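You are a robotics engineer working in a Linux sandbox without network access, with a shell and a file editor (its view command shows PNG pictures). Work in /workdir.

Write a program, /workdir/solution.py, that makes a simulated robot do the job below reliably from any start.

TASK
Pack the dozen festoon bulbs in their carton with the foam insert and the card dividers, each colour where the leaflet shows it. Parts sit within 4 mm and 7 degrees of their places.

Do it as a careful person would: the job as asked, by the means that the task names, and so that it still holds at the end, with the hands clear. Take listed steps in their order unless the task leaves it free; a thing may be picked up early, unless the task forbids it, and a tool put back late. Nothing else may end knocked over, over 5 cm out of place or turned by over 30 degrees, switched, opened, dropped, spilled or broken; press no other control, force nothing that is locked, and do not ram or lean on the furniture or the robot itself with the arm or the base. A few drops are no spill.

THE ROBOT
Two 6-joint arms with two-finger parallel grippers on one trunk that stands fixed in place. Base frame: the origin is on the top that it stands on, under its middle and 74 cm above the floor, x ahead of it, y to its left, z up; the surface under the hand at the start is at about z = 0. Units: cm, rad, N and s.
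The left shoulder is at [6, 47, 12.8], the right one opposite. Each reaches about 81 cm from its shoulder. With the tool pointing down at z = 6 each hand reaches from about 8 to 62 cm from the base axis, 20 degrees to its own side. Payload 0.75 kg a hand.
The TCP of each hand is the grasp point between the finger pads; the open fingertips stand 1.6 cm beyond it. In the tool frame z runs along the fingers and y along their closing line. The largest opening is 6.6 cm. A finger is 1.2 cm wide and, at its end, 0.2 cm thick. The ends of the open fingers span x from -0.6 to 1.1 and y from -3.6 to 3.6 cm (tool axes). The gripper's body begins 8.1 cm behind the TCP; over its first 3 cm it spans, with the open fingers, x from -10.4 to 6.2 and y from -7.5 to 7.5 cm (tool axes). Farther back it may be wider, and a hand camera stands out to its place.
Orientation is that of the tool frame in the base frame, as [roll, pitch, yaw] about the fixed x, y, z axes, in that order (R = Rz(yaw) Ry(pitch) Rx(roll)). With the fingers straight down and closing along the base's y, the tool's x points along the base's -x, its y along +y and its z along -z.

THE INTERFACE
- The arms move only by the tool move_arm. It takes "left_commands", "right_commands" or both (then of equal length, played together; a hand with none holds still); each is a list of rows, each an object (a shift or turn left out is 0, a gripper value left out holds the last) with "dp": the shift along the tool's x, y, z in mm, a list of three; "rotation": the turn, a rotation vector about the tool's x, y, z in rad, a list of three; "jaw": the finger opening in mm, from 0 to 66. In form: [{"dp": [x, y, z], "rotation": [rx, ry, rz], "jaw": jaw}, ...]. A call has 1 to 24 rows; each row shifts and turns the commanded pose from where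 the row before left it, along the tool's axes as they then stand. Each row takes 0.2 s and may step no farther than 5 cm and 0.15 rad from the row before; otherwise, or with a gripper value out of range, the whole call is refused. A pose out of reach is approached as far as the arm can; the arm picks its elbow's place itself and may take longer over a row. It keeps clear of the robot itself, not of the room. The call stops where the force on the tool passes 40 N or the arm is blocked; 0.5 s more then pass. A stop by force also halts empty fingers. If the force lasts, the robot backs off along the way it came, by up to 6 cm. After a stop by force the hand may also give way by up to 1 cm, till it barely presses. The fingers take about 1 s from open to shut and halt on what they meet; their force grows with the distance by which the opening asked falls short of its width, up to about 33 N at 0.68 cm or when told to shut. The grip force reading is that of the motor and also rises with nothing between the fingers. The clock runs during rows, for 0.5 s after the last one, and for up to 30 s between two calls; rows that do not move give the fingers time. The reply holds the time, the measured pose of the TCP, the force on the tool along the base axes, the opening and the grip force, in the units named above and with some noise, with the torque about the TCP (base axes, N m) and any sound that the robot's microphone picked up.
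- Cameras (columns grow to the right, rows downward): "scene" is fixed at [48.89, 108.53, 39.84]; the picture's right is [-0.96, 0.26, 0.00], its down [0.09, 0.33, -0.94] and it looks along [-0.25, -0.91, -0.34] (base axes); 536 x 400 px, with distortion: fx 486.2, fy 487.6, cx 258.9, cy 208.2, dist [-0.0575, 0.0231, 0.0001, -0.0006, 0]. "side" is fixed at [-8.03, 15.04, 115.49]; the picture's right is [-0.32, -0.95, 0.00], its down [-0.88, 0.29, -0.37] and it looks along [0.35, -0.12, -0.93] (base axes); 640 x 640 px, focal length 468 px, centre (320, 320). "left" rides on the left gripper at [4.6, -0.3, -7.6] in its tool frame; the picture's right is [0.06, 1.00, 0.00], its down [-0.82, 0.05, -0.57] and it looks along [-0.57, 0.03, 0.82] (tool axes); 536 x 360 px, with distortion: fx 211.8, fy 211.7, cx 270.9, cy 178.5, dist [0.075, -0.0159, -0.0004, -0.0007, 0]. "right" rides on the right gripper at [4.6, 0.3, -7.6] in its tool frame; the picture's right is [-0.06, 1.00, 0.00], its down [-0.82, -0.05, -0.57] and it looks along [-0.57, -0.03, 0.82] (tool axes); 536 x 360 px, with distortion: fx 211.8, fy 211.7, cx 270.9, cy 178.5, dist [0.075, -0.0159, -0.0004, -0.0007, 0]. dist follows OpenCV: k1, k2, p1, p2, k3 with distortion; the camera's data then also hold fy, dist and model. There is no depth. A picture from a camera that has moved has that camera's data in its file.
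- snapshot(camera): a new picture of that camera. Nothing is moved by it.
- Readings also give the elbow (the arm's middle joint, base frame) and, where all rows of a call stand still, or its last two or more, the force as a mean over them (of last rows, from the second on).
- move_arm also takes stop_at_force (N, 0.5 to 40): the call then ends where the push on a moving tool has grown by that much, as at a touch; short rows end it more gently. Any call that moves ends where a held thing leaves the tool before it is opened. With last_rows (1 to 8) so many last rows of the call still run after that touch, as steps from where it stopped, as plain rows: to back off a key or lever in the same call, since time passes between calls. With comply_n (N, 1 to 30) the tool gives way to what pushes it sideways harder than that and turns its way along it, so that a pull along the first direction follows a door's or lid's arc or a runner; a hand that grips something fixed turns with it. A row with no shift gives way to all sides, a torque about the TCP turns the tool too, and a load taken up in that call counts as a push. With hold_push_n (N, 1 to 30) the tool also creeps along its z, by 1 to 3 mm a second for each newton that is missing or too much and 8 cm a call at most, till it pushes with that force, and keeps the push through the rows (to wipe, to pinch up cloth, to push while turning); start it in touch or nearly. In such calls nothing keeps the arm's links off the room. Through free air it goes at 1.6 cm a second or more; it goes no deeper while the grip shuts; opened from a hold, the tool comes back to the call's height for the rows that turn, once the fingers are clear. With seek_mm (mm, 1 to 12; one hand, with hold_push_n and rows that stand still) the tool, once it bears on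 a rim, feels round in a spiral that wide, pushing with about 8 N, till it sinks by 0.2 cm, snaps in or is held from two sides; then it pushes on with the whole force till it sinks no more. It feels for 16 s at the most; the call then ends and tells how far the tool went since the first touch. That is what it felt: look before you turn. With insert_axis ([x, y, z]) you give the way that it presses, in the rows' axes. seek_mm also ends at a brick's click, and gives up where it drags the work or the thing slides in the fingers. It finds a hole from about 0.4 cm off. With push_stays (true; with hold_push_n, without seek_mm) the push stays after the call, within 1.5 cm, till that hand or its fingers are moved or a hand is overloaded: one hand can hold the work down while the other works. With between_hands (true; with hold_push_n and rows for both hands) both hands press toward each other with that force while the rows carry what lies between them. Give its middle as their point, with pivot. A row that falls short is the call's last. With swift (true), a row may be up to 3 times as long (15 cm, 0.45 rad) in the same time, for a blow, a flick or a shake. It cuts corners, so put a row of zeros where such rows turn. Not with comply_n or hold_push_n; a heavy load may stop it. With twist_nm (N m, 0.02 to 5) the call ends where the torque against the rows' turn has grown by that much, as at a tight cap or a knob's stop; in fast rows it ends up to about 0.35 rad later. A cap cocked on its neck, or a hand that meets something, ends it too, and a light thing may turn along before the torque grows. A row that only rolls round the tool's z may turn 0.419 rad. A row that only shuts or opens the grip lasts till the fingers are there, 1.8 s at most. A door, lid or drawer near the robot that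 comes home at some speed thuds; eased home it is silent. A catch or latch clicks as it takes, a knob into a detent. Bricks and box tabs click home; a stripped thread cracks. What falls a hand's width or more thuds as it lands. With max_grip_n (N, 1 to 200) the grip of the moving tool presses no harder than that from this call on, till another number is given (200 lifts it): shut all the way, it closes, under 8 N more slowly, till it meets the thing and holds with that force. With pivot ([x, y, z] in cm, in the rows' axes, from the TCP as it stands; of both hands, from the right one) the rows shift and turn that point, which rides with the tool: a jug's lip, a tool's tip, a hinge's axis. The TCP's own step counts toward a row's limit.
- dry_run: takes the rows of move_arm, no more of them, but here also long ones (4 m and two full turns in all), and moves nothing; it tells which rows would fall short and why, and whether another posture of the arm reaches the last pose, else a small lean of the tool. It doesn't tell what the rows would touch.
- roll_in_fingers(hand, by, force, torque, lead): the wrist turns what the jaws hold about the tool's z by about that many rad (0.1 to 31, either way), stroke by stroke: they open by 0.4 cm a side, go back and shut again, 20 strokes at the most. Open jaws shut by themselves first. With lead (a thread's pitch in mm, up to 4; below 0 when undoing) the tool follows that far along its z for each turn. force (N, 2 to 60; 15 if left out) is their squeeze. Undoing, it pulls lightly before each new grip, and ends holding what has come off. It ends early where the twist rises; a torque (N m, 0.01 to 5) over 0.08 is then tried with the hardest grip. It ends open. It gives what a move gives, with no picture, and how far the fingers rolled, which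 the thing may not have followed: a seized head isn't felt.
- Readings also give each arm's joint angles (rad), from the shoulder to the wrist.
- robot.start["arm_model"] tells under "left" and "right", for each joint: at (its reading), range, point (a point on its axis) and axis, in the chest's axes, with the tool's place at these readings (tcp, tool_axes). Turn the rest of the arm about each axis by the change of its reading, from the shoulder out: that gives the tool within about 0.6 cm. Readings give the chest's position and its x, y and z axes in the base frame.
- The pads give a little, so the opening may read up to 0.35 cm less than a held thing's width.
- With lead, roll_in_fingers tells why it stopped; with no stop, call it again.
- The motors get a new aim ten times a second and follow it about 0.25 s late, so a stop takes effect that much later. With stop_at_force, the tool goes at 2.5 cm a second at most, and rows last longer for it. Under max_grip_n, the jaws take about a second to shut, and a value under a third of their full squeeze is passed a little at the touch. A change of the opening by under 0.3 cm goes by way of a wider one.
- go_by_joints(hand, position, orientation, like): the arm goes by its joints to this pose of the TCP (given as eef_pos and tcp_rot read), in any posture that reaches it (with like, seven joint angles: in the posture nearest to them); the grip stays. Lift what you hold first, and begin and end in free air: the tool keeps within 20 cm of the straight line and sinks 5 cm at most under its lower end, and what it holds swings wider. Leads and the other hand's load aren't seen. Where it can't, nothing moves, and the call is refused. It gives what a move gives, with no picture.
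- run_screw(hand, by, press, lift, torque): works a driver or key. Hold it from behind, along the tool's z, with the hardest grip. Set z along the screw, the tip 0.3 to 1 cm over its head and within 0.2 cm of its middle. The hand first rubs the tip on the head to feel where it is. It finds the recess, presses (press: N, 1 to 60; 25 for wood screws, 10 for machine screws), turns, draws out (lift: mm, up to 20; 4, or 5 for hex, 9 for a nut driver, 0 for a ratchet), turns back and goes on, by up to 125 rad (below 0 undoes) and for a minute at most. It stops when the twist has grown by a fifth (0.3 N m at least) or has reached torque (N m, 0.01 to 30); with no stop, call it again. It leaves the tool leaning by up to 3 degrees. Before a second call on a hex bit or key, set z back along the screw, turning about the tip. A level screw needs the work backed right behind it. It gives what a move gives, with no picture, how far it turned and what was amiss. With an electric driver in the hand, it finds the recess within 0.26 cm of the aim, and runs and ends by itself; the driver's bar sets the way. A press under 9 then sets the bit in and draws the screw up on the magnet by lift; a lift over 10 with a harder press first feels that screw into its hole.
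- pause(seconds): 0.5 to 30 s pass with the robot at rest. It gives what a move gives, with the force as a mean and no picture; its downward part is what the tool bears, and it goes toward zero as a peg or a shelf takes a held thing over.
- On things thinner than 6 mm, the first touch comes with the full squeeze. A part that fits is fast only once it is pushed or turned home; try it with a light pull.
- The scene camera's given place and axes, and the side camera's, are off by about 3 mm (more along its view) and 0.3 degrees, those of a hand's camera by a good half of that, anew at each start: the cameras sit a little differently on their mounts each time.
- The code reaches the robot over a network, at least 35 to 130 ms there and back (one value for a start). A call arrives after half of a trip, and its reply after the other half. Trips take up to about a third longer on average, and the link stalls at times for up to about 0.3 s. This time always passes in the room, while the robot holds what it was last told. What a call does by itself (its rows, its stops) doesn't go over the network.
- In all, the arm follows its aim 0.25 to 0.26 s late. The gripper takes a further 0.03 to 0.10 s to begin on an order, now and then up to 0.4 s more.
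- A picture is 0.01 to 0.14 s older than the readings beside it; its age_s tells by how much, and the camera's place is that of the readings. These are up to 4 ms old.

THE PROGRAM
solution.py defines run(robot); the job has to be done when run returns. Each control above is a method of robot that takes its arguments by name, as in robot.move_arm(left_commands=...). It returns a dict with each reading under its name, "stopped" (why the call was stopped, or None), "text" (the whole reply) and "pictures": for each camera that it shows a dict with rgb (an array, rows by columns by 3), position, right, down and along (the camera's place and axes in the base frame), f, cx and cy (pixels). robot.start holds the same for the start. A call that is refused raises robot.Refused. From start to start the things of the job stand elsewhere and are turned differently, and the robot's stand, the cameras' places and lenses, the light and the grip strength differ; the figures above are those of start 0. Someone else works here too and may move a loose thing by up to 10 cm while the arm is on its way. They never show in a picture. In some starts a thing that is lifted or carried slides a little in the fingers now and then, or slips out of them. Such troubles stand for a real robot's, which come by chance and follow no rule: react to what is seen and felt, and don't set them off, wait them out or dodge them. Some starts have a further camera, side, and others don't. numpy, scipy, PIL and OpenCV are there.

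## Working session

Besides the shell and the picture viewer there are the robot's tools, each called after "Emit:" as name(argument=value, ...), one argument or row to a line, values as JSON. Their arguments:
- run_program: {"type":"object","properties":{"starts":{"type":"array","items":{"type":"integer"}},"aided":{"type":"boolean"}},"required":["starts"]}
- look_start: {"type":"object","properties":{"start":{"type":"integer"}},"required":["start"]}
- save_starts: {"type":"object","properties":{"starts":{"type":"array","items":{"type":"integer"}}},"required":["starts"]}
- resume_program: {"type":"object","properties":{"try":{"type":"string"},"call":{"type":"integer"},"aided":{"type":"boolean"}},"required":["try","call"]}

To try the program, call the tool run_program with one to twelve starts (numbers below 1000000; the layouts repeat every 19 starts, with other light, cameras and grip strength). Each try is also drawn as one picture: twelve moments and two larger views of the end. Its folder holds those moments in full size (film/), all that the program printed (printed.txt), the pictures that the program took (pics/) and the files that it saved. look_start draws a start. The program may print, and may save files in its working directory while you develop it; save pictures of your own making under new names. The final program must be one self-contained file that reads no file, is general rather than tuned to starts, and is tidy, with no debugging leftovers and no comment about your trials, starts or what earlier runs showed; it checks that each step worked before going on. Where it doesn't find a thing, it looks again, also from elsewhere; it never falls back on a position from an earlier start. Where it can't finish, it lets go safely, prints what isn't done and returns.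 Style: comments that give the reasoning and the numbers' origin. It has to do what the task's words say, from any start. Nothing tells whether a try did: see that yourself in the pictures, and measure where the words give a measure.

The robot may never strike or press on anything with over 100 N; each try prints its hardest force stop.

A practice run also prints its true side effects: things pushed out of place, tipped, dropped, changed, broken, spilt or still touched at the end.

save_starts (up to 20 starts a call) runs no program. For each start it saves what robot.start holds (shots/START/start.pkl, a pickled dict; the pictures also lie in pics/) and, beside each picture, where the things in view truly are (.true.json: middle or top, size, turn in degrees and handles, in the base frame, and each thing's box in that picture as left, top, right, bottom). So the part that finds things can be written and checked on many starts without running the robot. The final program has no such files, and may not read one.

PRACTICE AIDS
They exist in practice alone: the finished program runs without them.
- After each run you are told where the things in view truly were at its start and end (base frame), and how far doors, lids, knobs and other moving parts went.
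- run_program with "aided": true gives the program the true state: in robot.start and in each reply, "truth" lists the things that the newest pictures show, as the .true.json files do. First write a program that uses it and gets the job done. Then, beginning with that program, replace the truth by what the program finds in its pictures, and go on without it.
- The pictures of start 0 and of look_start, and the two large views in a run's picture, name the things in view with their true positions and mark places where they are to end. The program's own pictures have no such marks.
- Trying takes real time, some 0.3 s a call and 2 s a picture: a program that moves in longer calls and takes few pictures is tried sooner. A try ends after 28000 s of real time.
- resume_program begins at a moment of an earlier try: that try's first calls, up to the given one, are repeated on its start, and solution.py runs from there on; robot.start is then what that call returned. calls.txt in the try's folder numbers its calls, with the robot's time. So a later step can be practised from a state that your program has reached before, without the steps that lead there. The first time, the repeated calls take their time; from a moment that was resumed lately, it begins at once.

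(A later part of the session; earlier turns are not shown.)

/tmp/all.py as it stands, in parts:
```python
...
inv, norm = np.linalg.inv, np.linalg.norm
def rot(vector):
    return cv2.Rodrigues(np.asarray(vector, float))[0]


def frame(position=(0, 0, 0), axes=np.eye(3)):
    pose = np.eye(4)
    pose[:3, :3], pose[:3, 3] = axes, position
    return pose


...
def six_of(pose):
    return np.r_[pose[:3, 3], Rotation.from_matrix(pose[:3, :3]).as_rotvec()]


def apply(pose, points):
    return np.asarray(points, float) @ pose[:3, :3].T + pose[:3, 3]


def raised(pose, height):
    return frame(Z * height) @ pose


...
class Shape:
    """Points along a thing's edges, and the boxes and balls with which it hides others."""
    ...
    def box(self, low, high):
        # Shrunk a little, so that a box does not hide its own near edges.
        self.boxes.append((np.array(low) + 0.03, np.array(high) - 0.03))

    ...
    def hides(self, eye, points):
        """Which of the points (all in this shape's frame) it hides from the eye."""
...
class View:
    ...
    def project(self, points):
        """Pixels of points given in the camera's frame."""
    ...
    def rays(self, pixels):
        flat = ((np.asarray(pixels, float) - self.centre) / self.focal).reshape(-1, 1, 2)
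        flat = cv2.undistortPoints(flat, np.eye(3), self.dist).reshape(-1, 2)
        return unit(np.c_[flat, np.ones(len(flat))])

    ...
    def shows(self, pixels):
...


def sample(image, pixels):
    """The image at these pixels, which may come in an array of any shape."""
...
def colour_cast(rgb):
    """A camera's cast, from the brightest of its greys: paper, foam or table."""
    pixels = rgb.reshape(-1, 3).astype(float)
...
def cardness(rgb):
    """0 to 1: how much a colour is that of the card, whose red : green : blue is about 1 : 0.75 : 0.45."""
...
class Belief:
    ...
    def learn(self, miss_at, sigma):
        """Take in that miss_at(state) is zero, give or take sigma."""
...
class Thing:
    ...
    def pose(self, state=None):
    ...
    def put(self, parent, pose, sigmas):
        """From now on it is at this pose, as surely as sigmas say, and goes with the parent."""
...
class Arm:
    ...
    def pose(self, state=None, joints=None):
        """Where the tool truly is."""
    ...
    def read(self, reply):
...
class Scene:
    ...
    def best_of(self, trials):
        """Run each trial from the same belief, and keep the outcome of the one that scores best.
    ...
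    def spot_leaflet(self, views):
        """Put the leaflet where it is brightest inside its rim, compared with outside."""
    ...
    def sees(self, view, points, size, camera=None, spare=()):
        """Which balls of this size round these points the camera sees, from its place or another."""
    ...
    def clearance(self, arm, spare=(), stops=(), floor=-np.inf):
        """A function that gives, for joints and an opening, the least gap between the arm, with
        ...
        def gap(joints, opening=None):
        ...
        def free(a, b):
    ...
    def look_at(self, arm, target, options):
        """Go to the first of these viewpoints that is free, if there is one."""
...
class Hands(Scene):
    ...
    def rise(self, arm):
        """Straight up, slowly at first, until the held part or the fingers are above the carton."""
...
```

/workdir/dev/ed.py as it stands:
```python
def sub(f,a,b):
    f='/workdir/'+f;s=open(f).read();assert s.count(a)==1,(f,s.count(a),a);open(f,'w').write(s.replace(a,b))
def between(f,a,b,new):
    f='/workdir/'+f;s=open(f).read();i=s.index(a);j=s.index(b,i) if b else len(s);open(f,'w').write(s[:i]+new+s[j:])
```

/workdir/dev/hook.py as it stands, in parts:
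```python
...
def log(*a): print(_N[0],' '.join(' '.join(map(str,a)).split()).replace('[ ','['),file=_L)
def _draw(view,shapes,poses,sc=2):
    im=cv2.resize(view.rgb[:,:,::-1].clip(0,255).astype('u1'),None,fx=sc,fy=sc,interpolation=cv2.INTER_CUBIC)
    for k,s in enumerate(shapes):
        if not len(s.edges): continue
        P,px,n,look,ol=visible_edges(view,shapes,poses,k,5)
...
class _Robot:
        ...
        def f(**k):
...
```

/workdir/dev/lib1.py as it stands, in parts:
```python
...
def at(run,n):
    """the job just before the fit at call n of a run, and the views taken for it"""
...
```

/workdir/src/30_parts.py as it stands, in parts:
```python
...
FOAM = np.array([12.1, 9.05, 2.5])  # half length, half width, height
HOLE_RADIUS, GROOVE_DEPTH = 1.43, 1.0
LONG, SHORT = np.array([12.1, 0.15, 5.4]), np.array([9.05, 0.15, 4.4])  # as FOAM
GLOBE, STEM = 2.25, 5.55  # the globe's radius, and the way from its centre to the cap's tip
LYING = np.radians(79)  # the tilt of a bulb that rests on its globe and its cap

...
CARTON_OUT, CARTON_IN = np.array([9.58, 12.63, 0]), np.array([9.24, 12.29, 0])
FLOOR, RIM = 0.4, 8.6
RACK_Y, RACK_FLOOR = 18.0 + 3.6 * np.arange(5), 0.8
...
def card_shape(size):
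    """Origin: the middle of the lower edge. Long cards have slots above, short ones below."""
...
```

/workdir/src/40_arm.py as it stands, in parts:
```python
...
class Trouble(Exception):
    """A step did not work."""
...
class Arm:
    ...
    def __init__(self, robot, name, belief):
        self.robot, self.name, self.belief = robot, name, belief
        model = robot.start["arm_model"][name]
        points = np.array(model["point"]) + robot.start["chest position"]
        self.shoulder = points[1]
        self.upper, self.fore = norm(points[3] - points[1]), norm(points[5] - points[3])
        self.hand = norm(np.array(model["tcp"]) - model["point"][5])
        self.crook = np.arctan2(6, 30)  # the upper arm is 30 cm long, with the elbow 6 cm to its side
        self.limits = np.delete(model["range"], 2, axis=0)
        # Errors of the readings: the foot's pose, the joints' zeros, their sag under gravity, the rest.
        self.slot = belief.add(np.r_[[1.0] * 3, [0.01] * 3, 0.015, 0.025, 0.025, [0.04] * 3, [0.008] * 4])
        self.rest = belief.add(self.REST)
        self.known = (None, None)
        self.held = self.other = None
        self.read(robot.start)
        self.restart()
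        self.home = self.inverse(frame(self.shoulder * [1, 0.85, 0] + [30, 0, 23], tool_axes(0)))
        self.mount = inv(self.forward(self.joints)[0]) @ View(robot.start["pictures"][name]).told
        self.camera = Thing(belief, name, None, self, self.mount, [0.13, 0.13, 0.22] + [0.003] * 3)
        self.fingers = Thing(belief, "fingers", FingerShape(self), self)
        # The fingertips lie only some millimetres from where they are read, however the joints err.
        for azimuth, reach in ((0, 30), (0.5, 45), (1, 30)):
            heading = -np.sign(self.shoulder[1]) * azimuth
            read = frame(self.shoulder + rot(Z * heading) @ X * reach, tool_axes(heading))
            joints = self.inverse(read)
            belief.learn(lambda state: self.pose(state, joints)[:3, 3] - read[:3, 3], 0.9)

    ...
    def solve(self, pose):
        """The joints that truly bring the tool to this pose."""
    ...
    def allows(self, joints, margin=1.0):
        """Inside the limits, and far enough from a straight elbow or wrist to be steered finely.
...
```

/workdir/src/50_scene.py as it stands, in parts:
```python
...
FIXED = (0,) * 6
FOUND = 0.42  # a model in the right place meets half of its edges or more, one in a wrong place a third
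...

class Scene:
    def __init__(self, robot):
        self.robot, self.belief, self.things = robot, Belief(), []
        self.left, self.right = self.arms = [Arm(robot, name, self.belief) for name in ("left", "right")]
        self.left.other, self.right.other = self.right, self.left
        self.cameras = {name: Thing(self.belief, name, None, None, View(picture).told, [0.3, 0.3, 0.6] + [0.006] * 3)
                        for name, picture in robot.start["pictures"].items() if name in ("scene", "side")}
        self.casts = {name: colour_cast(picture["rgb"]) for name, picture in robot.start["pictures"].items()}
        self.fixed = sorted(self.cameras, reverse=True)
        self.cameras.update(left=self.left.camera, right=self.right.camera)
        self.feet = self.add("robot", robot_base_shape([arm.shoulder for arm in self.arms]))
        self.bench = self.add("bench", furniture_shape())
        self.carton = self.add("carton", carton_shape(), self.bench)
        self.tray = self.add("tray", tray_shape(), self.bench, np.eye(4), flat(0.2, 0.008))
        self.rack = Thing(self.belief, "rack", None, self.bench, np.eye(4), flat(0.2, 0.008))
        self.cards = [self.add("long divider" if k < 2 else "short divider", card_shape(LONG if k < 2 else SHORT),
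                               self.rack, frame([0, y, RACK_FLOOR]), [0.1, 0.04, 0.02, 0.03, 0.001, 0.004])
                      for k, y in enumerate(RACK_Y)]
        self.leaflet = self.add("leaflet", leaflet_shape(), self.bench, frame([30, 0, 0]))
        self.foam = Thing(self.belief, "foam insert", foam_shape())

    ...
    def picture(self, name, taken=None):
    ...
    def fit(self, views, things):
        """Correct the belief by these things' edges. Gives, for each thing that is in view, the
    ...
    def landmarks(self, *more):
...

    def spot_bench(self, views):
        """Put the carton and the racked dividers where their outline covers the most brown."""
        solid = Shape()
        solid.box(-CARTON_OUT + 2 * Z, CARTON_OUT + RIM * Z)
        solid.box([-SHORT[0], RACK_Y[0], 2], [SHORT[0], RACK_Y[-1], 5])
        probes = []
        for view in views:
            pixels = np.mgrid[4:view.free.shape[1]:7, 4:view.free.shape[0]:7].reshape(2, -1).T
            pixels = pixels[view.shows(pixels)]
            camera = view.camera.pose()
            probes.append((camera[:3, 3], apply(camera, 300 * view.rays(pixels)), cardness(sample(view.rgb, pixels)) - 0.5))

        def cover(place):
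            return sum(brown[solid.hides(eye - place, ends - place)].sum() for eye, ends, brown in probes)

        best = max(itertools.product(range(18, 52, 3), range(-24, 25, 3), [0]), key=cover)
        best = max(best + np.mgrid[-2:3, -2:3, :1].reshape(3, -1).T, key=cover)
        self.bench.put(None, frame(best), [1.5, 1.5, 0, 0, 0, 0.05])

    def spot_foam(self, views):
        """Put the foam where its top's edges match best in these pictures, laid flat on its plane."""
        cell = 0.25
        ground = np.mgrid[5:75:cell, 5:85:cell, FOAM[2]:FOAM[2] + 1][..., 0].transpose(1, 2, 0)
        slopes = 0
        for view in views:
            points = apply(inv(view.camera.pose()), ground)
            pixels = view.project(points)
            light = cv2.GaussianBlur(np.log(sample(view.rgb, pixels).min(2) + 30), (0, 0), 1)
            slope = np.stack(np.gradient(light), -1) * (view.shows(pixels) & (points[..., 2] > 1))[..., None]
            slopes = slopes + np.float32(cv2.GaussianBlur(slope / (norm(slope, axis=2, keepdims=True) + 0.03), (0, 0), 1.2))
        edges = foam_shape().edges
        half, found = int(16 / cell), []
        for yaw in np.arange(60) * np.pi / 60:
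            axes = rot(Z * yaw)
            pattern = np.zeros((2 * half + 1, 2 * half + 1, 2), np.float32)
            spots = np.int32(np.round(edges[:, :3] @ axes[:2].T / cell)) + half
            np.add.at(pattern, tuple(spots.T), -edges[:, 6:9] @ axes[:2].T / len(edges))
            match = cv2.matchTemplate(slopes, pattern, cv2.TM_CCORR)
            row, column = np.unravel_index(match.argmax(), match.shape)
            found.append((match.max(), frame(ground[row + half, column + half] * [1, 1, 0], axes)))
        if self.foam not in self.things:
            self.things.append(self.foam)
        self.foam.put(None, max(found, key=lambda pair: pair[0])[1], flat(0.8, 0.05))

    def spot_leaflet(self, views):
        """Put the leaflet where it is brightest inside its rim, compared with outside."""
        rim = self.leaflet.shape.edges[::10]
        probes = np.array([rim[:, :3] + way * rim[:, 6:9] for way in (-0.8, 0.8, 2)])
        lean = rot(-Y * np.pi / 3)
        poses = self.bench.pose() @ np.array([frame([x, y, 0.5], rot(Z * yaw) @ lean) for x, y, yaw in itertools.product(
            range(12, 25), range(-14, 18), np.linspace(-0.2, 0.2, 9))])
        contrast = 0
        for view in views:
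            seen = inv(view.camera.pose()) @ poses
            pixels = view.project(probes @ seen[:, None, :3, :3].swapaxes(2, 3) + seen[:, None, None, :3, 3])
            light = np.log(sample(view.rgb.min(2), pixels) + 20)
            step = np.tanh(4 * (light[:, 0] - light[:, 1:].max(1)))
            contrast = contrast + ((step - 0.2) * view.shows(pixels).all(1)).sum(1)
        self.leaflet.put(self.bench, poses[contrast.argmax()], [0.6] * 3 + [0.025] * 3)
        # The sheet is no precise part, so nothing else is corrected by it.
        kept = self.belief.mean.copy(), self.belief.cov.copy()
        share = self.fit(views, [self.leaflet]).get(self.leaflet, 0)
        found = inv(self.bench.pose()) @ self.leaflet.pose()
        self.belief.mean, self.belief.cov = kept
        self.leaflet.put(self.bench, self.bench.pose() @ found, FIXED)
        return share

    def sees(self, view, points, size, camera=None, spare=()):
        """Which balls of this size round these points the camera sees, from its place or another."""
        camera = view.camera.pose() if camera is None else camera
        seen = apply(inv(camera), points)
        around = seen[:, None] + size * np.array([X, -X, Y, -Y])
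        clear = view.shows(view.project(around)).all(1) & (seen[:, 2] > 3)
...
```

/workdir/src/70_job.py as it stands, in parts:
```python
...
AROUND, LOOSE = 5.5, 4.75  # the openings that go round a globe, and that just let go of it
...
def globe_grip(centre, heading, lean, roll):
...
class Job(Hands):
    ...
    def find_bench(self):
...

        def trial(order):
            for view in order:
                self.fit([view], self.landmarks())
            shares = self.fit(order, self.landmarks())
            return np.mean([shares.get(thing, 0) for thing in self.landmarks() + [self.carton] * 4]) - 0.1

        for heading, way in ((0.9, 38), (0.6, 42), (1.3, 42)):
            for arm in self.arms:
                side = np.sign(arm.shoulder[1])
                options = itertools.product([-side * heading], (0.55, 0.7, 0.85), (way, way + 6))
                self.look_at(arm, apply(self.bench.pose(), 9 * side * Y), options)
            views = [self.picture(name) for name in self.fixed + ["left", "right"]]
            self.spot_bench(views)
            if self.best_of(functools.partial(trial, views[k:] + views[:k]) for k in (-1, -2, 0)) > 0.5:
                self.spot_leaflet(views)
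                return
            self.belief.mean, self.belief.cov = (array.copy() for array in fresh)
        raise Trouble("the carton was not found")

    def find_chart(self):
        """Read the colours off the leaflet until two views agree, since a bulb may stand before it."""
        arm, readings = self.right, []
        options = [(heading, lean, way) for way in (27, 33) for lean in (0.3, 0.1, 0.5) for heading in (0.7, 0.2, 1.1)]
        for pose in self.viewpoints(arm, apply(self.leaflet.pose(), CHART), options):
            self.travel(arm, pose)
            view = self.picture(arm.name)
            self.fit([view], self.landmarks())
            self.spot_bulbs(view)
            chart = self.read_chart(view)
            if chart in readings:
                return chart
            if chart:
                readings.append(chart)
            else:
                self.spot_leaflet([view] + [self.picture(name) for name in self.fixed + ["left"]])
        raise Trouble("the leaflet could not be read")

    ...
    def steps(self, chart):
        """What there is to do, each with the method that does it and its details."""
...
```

View /tmp/a.png

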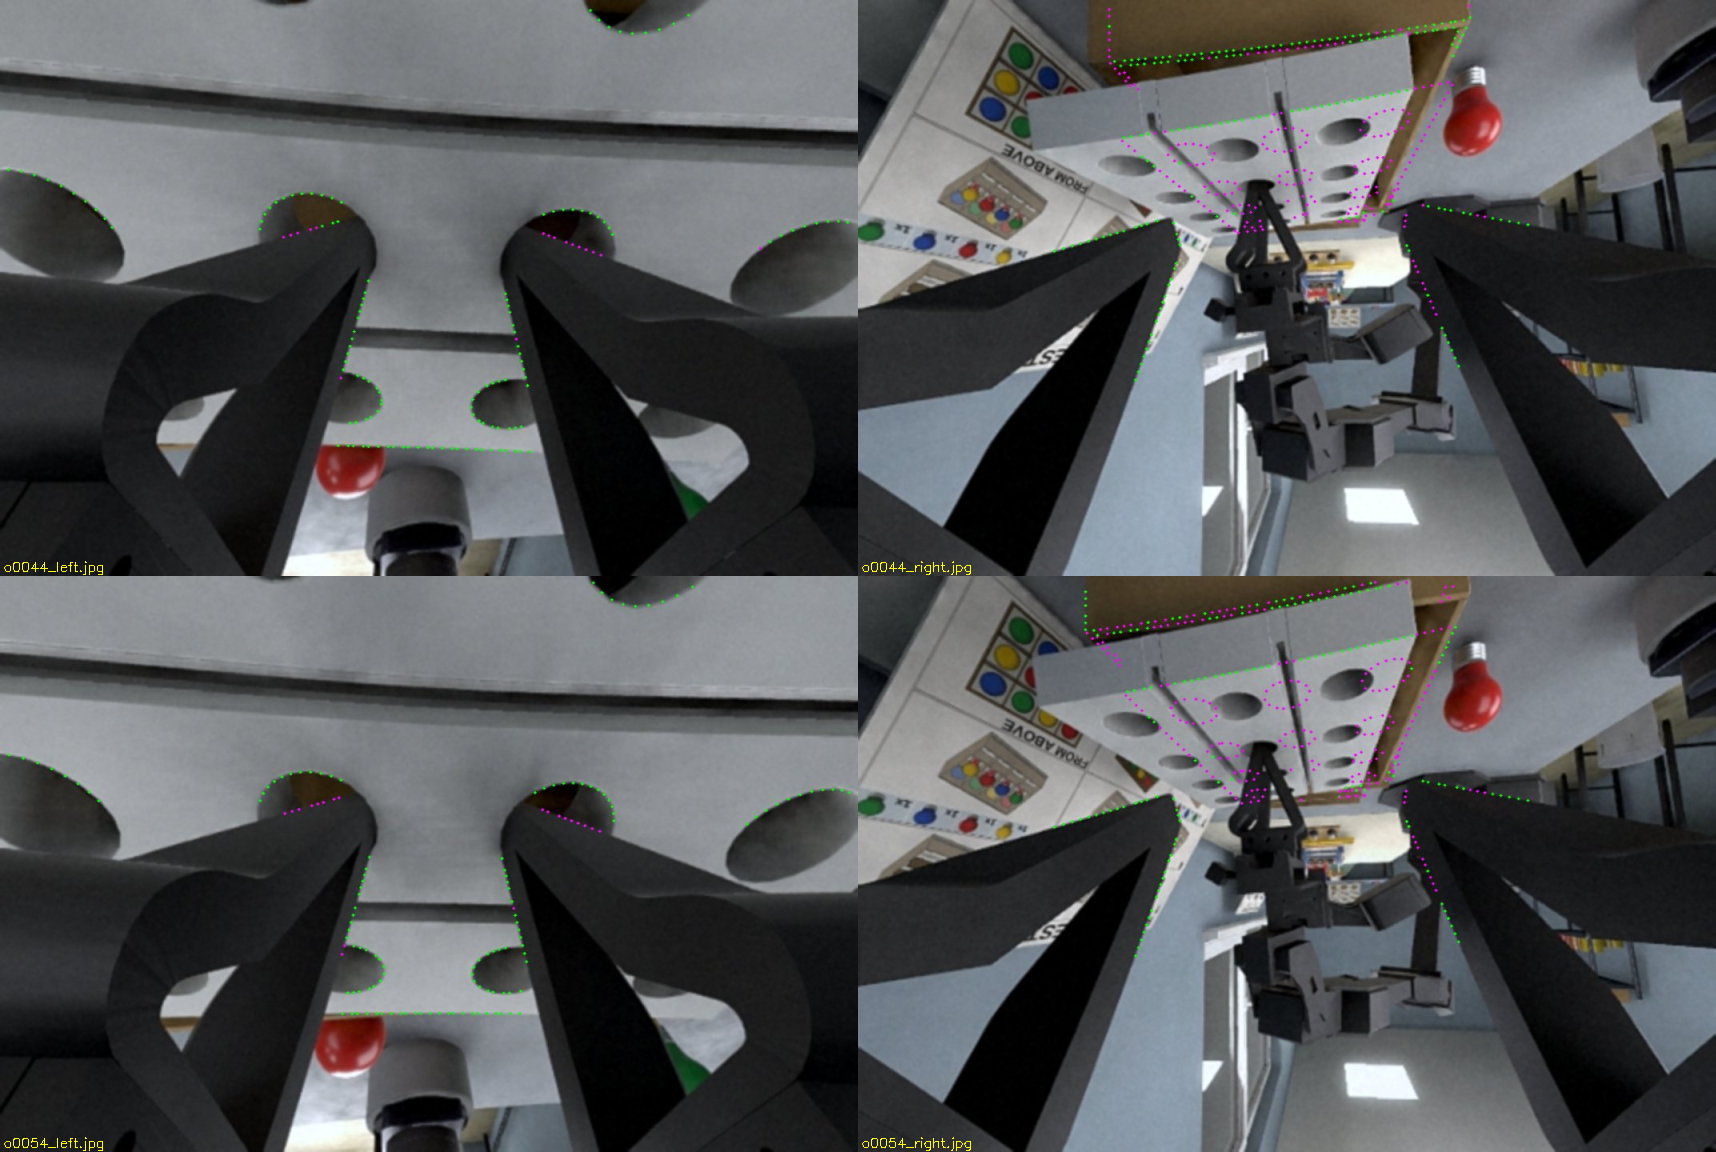

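```bash
cd /workdir && r=runs/019_start30; head -16 $r/log.txt | cut -c1-130; python3 dev/m.py /tmp/b.png 2 0.75 $r/o0010_left.jpg $r/o0010_right.jpg runs/019_start36/o0011_right.jpg runs/019_start36/o0031_right.jpg
```

```text
0 > find_bench t=0
0 > travel left t=1
1 mv left 18 dq [5.63 4.88 -4.85 -6.5 0.3 4.8 ] dp [0.08 -0.09 0.07] F [2.2 -3.4 4.5] w 6.59
5 FIT ri ca60 tr80 | right 3.03 -18.40 28.19 / 179.1 -2.6 -179.4 d[1.34 -1.82 0.9 ] 2.7
5 FIT si ca61 tr75 lo50 lo32 sh21 sh53 sh37
5 FIT sc ca72 tr33 lo46 lo72 sh92 sh90 sh94
5 FIT le ca20 tr33 lo24 lo26 sh24 sh7 sh0 | left -11.09 24.09 23.05 / 179.7 31.6 129.0 d[0. 0. 0.] 0.0
5 FIT ri+si+sc+le ca65 tr73 lo38 lo40 sh50 sh54 sh59 | right 2.99 -18.48 28.26 / 178.9 -3.0 -179.5 d[-0.04 -0. 0.01] 0.1
5 FIT le ca30 tr18 lo27 lo30 sh35 sh29 sh0 | left -11.40 24.75 23.05 / 179.7 31.6 128.2 d[0. 0. 0.] 0.0
5 FIT ri ca60 tr80 | right 3.03 -18.40 28.19 / 179.1 -2.6 -179.4 d[1.34 -1.82 0.9 ] 2.7
5 FIT si ca61 tr75 lo50 lo32 sh21 sh53 sh37
5 FIT sc ca72 tr33 lo46 lo72 sh92 sh90 sh94
5 FIT le+ri+si+sc ca65 tr73 lo40 lo40 sh50 sh54 sh59 | left -11.72 23.24 23.71 / 169.4 35.2 114.6 d[-0.62 -0.85 0.66] 12.8
5 FIT si ca60 tr78 lo48 lo34 sh35 sh57 sh38
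5 FIT sc ca71 tr33 lo59 lo72 sh92 sh87 sh88
5 FIT le ca24 tr7 lo24 lo33 sh28 sh26 sh0 | left -11.26 24.73 23.05 / 179.7 31.6 128.2 d[0. 0. 0.] 0.0
```

View /tmp/b.png

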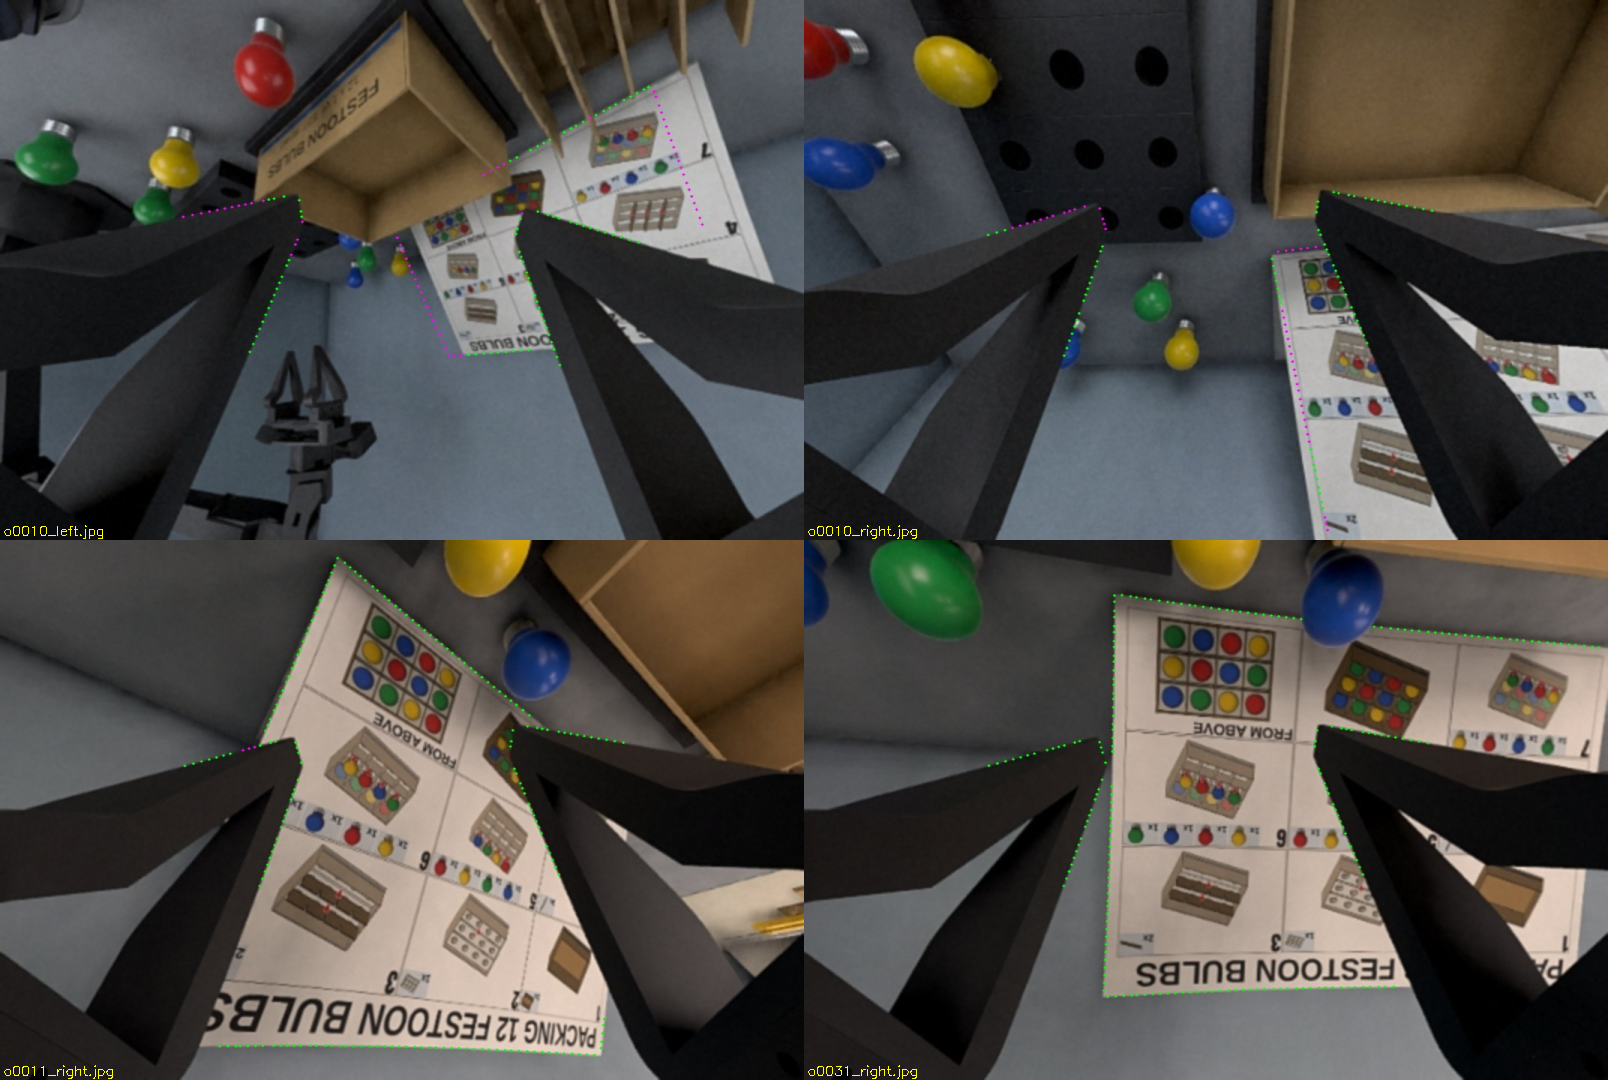

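```bash
cd /workdir
cat > /tmp/t.py <<'E'
exec(open('/workdir/dev/lib1.py').read())
np.set_printoptions(precision=2,suppress=True,linewidth=170)
import re,os
def hue(rgb): return cv2.cvtColor(np.float32(rgb).reshape(-1,1,3)+4,cv2.COLOR_RGB2HSV).reshape(-1,3)
for d in sorted(glob.glob('/workdir/runs/01[489]_*')):
    run=os.path.basename(d);L=open(d+'/log.txt').read();n=int(re.search(r'(\d+) FIT \S+ le\d',L)[1]);nx=min(k for f in glob.glob(d+'/st*.z') if (k:=int(f.split('/st')[-1][:-2]))>n)
    J,V=at(run,n);J2,_=at(run,nx);out=run[-2:]
    for v in V[-2:]:
        a=getattr(J2,v.camera.name);a.joints=v.camera.parent.joints;v.camera=a.camera;cast=J.casts[a.name];raw=v.rgb*cast
        P=apply(J2.leaflet.pose(),np.mgrid[2:28:.7,-19:19:.7,.1:1].reshape(3,-1).T);P=P[J2.sees(v,P,0)]
        c=sample(np.float32(raw),v.project(apply(inv(v.camera.pose()),P)));w=np.median(c[c.min(1)>np.percentile(c.min(1),50)],0);lv=w.mean();w=w/w.mean()
        r=raw[v.free>0];h=hue(r/w);ye=r[(abs(h[:,0]-52)<9)&(h[:,1]>.75)&(h[:,2]>40)];ca=r[(abs(h[:,0]-33)<10)&(h[:,1]>.4)&(h[:,1]<.7)&(h[:,2]>30)]
        out+=f' | {cast} {w} {lv:3.0f} '+' '.join('%.0f/%.0f'%(np.median(hue(ca/k)[:,0]),np.median(hue(ye/k)[:,0]) if len(ye) else 0) for k in (1,cast,w))
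    print(out)
E
OMP_NUM_THREADS=1 python3 /tmp/t.py
```

```text
20 | [0.93 1.01 1.05] [0.94 1.01 1.05] 139 41/53 36/48 36/49 | [1.02 1.   0.98] [1.02 1.   0.98] 167 34/49 35/50 35/50
24 | [1.05 1.   0.96] [1.06 1.   0.94] 159 33/47 35/50 36/51 | [1.05 1.   0.95] [1.05 1.   0.95] 179 33/47 36/50 36/50
27 | [1.02 1.   0.99] [1.03 1.   0.97] 195 34/48 35/49 36/50 | [1.07 0.99 0.93] [1.08 0.99 0.93] 183 32/46 36/50 36/50
32 | [1.03 0.99 0.98] [1.03 0.99 0.98] 175 33/48 35/50 35/50 | [1. 1. 1.] [1. 1. 1.] 205 35/50 35/50 35/50
14 | [1.02 1.   0.98] [1.03 1.   0.97] 180 34/48 35/49 35/49 | [1.03 1.   0.97] [1.04 0.99 0.97] 185 33/47 35/49 35/49
15 | [1.02 1.   0.98] [1.04 0.99 0.97] 164 34/47 35/48 36/49 | [1.02 1.   0.98] [1.02 1.   0.98] 215 35/49 36/50 36/50Traceback (most recent call last):
  File "/tmp/t.py", line 11, in <module>
    c=sample(np.float32(raw),v.project(apply(inv(v.camera.pose()),P)));w=np.median(c[c.min(1)>np.percentile(c.min(1),50)],0);lv=w.mean();w=w/w.mean()
                                                                                              ~~~~~~~~~~~~~^^^^^^^^^^^^^
    return _quantile_unchecked(
        a, q, axis, out, overwrite_input, method, keepdims, weights)
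    return _ureduce(a,
                    func=_quantile_ureduce_func,
    ...<5 lines>...
                    overwrite_input=overwrite_input,
                    method=method)
    r = func(a, **kwargs)
    result = _quantile(arr,
                       quantiles=q,
    ...<2 lines>...
                       out=out,
                       weights=wgt)
    slices_having_nans = np.isnan(arr[-1, ...])
                                  ~~~^^^^^^^^^
IndexError: index -1 is out of bounds for axis 0 with size 0
```

```bash
cd /workdir && sed -i 's/^        c=sample(np.float32(raw)/        if len(P)<20: out+=" | none";continue\n        c=sample(np.float32(raw)/; s/01\[489\]_/019_/' /tmp/t.py && OMP_NUM_THREADS=1 python3 /tmp/t.py 2>&1 | tail -14
```

```text
28 | [1.06 0.99 0.95] [1.08 0.99 0.93] 203 31/45 35/49 35/50 | [1.03 0.98 0.98] [1.03 0.98 0.98] 197 32/47 36/50 36/50
29 | [1.01 0.99 1.  ] [1.02 0.99 0.99] 150 33/48 35/49 35/50 | [1. 1. 1.] [1.01 1.   1.  ] 178 35/50 35/50 35/50
30 | [1.03 1.   0.97] [1.03 1.   0.97] 161 34/48 36/50 35/50 | [1.03 1.   0.98] [1.03 0.99 0.97] 181 33/49 35/50 35/51
31 | [1.05 0.99 0.96] [1.05 0.99 0.95] 153 33/44 35/47 35/47 | [1.09 0.99 0.92] [1.09 0.99 0.92] 212 31/45 35/50 35/50
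33 | [0.97 1.01 1.02] [0.98 1.01 1.01] 185 37/51 35/49 36/50 | [1.01 1.   0.99] [1.02 1.   0.99] 206 34/48 35/49 35/49
34 | [0.98 1.   1.02] [1. 1. 1.] 168 36/50 35/48 36/49 | [1.02 0.99 0.99] [1.02 0.99 0.99] 190 34/49 36/50 36/50
35 | [1.02 1.   0.98] [1.03 1.   0.97] 156 34/46 35/48 35/48 | [1.03 0.99 0.98] [1.03 0.99 0.98] 184 32/48 34/50 35/50
36 | [1.03 1.   0.96] [1.04 1.   0.95] 169 34/47 35/49 36/50 | [0.98 1.   1.03] [1.07 0.99 0.94] 217 32/45 31/45 36/50
40 | [1.04 0.98 0.97] [1.06 0.98 0.96] 194 31/46 34/49 35/50 | [1.02 0.99 0.99] [1.02 0.99 0.99] 182 33/49 35/50 35/50
43 | [1. 1. 1.] [1.01 1.   0.99] 168 35/50 35/50 35/51 | [1. 1. 1.] [1. 1. 1.] 193 37/50 36/50 36/50
46 | [1.01 1.   0.99] [1.03 0.99 0.98] 156 33/48 34/49 35/50 | [1.03 1.   0.97] [1.04 1.   0.97] 210 33/47 35/49 35/50
51 | [1.01 1.   0.99] [1.02 1.   0.98] 171 34/49 35/49 36/50 | [1.03 0.99 0.98] [1.04 0.99 0.97] 178 33/48 35/50 35/50
```

```bash
cd /workdir && python3 - <<'E'
exec(open('dev/ed.py').read())
between('src/50_scene.py','    def spot_bench','    def spot_foam','''    def spot_bench(self, views):
        """Put the carton and the racked dividers where their outline covers the most brown."""
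        covers = [(brown_cover(view), view.camera.pose()) for view in views]

        def cover(place):
            return sum(cover_from(inv(frame(place)) @ camera) for cover_from, camera in covers)

        best = max(itertools.product(range(18, 52, 3), range(-24, 25, 3), [0]), key=cover)
        best = max(best + np.mgrid[-2:3, -2:3, :1].reshape(3, -1).T, key=cover)
        self.bench.put(None, frame(best), [1.5, 1.5, 0, 0, 0, 0.05])

    def spot_hand(self, view):
        """A hand can be turned by 10 degrees from how it is read, which is farther than edges are
        followed. So it is first turned until that outline covers the most brown in its picture."""
        arm, cover_from = view.camera.parent, brown_cover(view)
        back, best = inv(self.bench.pose()), arm.pose()
        for step in (0.08, 0.03, 0.015):
            poses = [best @ frame(axes=rot(step * turn)) for turn in np.mgrid[-2:3, -2:3, -2:3].reshape(3, -1).T]
            best = max(poses, key=lambda pose: cover_from(back @ pose @ arm.mount))
        self.belief.learn(lambda state: six_of(inv(best) @ arm.pose(state))[3:], 0.025)

''')
sub('src/50_scene.py','''class Scene:''','''def brown_cover(view):
    """A function of the camera's pose in the bench's frame: how much more brown than anything else
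    the carton and the racked dividers would cover in the picture."""
    solid = Shape()
    solid.box(-CARTON_OUT + 2 * Z, CARTON_OUT + RIM * Z)
    for size, y in zip(CARDS, RACK_Y):
        solid.box([-size[0], y - size[1], 2], size + [0, y, RACK_FLOOR])
    pixels = np.mgrid[4:view.free.shape[1]:7, 4:view.free.shape[0]:7].reshape(2, -1).T
    pixels = pixels[view.shows(pixels)]
    ends, brown = 300 * view.rays(pixels), cardness(sample(view.rgb, pixels)) - 0.5
    return lambda camera: brown[solid.hides(camera[:3, 3], apply(camera, ends))].sum()


class Scene:''')
sub('src/30_parts.py','''  # as FOAM
''','''  # as FOAM
CARDS = [LONG, LONG, SHORT, SHORT, SHORT]
''')
sub('src/50_scene.py','''"long divider" if k < 2 else "short divider", card_shape(LONG if k < 2 else SHORT),''','''"long divider" if size is LONG else "short divider", card_shape(size),''')
sub('src/50_scene.py','for k, y in enumerate(RACK_Y)]','for size, y in zip(CARDS, RACK_Y)]')
sub('src/50_scene.py','''        self.leaflet.put(self.bench, self.bench.pose() @ found, FIXED)
        return share
''','''        self.leaflet.put(self.bench, self.bench.pose() @ found, FIXED)
        paper = apply(self.leaflet.pose(), np.mgrid[2:28:0.7, -19:19:0.7, 0.1:1].reshape(3, -1).T)
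        for view in views:  # its paper is the surest white
            seen = apply(inv(view.camera.pose()), paper[self.sees(view, paper, 0)])
            if share > FOUND and len(seen) > 200:
                cast = self.casts[view.camera.name]
                self.casts[view.camera.name] = colour_cast(cast * sample(view.rgb, view.project(seen)))
''')
E
cat > /tmp/t.py <<'E'
exec(open('/workdir/dev/lib1.py').read())
np.set_printoptions(precision=1,suppress=True,linewidth=170)
import re,os
for d in sorted(glob.glob('/workdir/runs/019_*'))[int(sys.argv[1])::2]:
    run=os.path.basename(d);L=open(d+'/log.txt').read();n=int(re.search(r'(\d+) FIT',L)[1])
    J,V=at(run,n);out=run[-2:];V=V[-3:]
    J.fit(V[:1],J.landmarks());out+=str(J.bench.pose()[:2,3])
    for v in V[-2:]:
        a=v.camera.parent;p0=a.pose();t=time.time();J.spot_hand(v);t=time.time()-t;p1=a.pose();s=J.fit([v],J.landmarks())
        out+=f' | {np.degrees(six_of(inv(p0)@p1)[3:])} {np.degrees(six_of(inv(p0)@a.pose())[3:])} {(a.pose()-p0)[:3,3]} '+' '.join('%.0f'%(100*x) for x in s.values())
    print(out,'%.1f'%t)
E
export OMP_NUM_THREADS=1; python3 /tmp/t.py 0 > /tmp/s1.txt 2>&1 & python3 /tmp/t.py 1; wait; cat /tmp/s1.txt
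```

```text
29[36.  -2.2] | [ 1.4 -0.  -0.2] [1.4 0.2 0.7] [-0.2  0.1 -0. ] 68 57 84 97 96 86 74 | [ 3.2  0.2 -1.3] [2.6 0.5 2.2] [ 0.5 -0.3 -0. ] 70 74 0.5
31[36.1  2.8] | [-0.3 -0.  -1.5] [-1.8  0.3 -1.3] [ 0.1 -0.1 -0.2] 65 75 92 91 96 90 83 | [ 1.2 -2.1 -0.4] [ 2.  -0.9 -0.1] [ 0.3 -0.1 -0.1] 81 67 0.5
34[35.9 -7.5] | [ 0.5 -0.  -0.7] [-0.   0.7 -0.7] [ 0.  -0.1 -0.4] 70 30 89 97 98 74 88 | [-3.6  0.2  1.7] [-3.5  0.2 -0. ] [-0.4 -0.1 -0.1] 61 98 88 47 58 45 36 0.5
36[35.4 -2.1] | [-0.4  1.2  3.6] [0.1 1.5 5. ] [-0.   0.3 -0.3] 71 88 89 98 95 100 | [ 0.  -2.6  3. ] [ 0.9 -3.   3.1] [ 0.1 -0.   0.7] 76 100 90 37 40 55 0.5
43[35.4 -2.4] | [ 0.1  0.6 -0.7] [-0.9  0.5 -1.4] [ 0.  -0.2 -0.2] 64 40 84 93 93 96 95 | [-0.6  0.6 -0. ] [ 1.9  1.2 -0.1] [-0.3 -0.5 -0.3] 64 79 38 0.5
51[35.9 -2.4] | [-1.  -1.2  2.4] [-2.1 -0.   2.4] [ 0.2 -0.4  0. ] 70 45 94 86 89 100 | [-0.7 -0.5  0.3] [ 0.4 -0.6 -1.4] [-0.2 -0.2  0.2] 66 68 64 0.5
28[36.2 -2.5] | [ 1.2 -0.6 -2.4] [ 0.6 -0.5 -2.6] [-0.1 -0.3  0.1] 68 67 88 87 91 96 88 | [ 0.7 -3.1  1.7] [ 1.8 -3.3  1.2] [0.2 0.  0.9] 75 67 67 32 17 40 0.5
30[30.7  2.9] | [-0.6 -5.8  8.3] [-2.3 -4.6 11.2] [-0.3 -0.7  0.9] 66 73 92 86 65 | [ 0.   1.1 -0.7] [ 0.1  1.8 -0.3] [ 0.2 -0.4  0.4] 68 83 0.5
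33[34.7 -2.6] | [0.2 1.2 2.2] [-1.3  1.3  2.9] [-0.1 -0.1 -0.2] 66 58 88 97 91 81 83 | [-3.4 -0.4  2.4] [-3.8 -1.1  1.4] [-0.2  0.4  0.3] 67 92 67 50 44 0.5
35[36.2 -2. ] | [-2.1 -1.3  6. ] [-2.3 -0.6  5.8] [ 0.3 -0.3  0.2] 67 38 86 93 92 94 | [-1.2 -0.4  1.6] [-0.3 -1.1  2.4] [ 0.1 -0.   0.1] 100 83 0.5
40[36.6  3. ] | [ 0.9 -3.1 -0.6] [ 0.4 -3.  -0.1] [-0.1 -0.2  0.6] 64 50 86 90 93 67 77 | [-2.6 -1.2  0.9] [-0.7 -1.4  0.6] [0.2 0.5 0.1] 79 86 0.5
46[36.4 -7.1] | [-1.7  2.   3.8] [-1.1  2.1  5.1] [ 0.5  0.3 -0.8] 65 65 91 93 95 96 60 | [-1.1 -0.6  1.4] [-0.4 -0.3  0.4] [-0.1 -0.1  0. ] 70 84 64 38 0.5
```

```bash
cd /workdir && python3 - <<'E'
exec(open('dev/ed.py').read())
sub('src/40_arm.py','[0.04] * 3, [0.008] * 4','[0.06] * 3, [0.008] * 4')
between('src/70_job.py','        def trial(order):','    def find_chart','''        def trial(order):
            for view in order:
                if view.camera.parent:
                    self.spot_hand(view)
                self.fit([view], self.landmarks())
            return min(self.fit([view], self.landmarks()).get(self.carton, 0) for view in order if view.camera.parent)

        for heading in (0.9, 0.5, 1.3):
            for arm in self.arms:
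                side = np.sign(arm.shoulder[1])
                options = itertools.product(-side * np.array([heading, heading + 0.3]), (0.55, 0.4, 0.7, 0.25), (38, 33))
                self.look_at(arm, apply(self.bench.pose(), 9 * side * Y), options)
            views = [self.picture(name) for name in self.fixed + ["left", "right"]]
            self.spot_bench(views)
            if self.best_of(functools.partial(trial, order) for order in (views, views[::-1])) > 0.55:
                self.spot_leaflet(views)
                return
            self.belief.mean, self.belief.cov = (array.copy() for array in fresh)
        raise Trouble("the carton was not found")

''')
E
cat > /tmp/t.py <<'E'
exec(open('/workdir/dev/lib1.py').read())
np.set_printoptions(precision=2,suppress=True,linewidth=170)
J,V=at('019_start40',596);arm=J.right
print(six_of(inv(J.carton.pose())@J.foam.pose()),[six_of(inv(J.carton.pose())@c.pose()) for c in J.cards])
cells=[s[3] for s in J.steps([0]*12) if len(s)==4]
for k in (0,4,8):
  cell=cells[k];gap=J.clearance(arm,(*J.bulbs,J.foam,arm.other));print('cell',k)
  for lean in (.2,.35,.42,.5,.57,.65):
    g=globe_grip(0*Z,0,lean,0);o=''
    for d in np.arange(1,8,2)*np.pi/4:
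        goal=J.foam.pose()@frame(cell,rot(Z*(d-np.arctan2(g[1,1],g[0,1]))))
        if arm.allows(arm.solve(raised(goal,3.3)@g),.6): o+=f'{d:.1f} {arm.solve(raised(goal,3.3)@g)} {np.array([gap(arm.solve(raised(goal,h)@g),LOOSE) for h in (3.3,2.2,2,1.8,1.6)])}'
    print(lean,o)
E
OMP_NUM_THREADS=1 python3 /tmp/t.py
```

```text
[-0.07  0.08  0.41  0.    0.   -1.57] [array([ 3.12, -0.04,  1.9 , -0.01,  0.01, -1.56]), array([-3.04,  0.2 ,  1.97,  0.  , -0.01, -1.56]), array([-0.18, -6.02,  2.93,  0.01,  0.  ,  0.  ]), array([-0.01,  0.12,  2.94,  0.  ,  0.  , -0.  ]), array([-0.07,  6.14,  2.93, -0.02, -0.  , -0.01])]
cell 0
0.2 
0.35 
0.42 
0.5 
0.57 
0.65 3.9 [ 1.07  0.93  0.65 -0.2   0.97  0.35] [ 0.55  0.46  0.29  0.18 -0.02]
cell 4
0.2 
0.35 
0.42 
0.5 3.9 [ 1.15  0.92  0.62 -0.18  1.16  0.4 ] [0.6  0.48 0.4  0.28 0.11]
0.57 3.9 [ 1.15  0.84  0.79 -0.23  1.01  0.44] [0.58 0.5  0.39 0.23 0.11]
0.65 3.9 [ 1.16  0.78  0.94 -0.3   0.86  0.51] [0.57 0.51 0.36 0.18 0.1 ]
cell 8
0.2 
0.35 3.9 [ 1.23  0.96  0.5  -0.14  1.39  0.44] [ 0.6  -0.03 -0.12 -0.12 -0.12]
0.42 3.9 [ 1.24  0.85  0.72 -0.18  1.22  0.48] [ 0.58 -0.11 -0.13 -0.13 -0.13]
0.5 3.9 [ 1.25  0.78  0.88 -0.24  1.07  0.54] [ 0.56 -0.13 -0.13 -0.13 -0.13]
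0.57 3.9 [ 1.26  0.73  1.   -0.31  0.95  0.6 ] [ 0.53 -0.12 -0.12 -0.12 -0.12]
0.65 3.9 [ 1.27  0.68  1.11 -0.4   0.83  0.68] [ 0.48 -0.12 -0.12 -0.12 -0.12]
```

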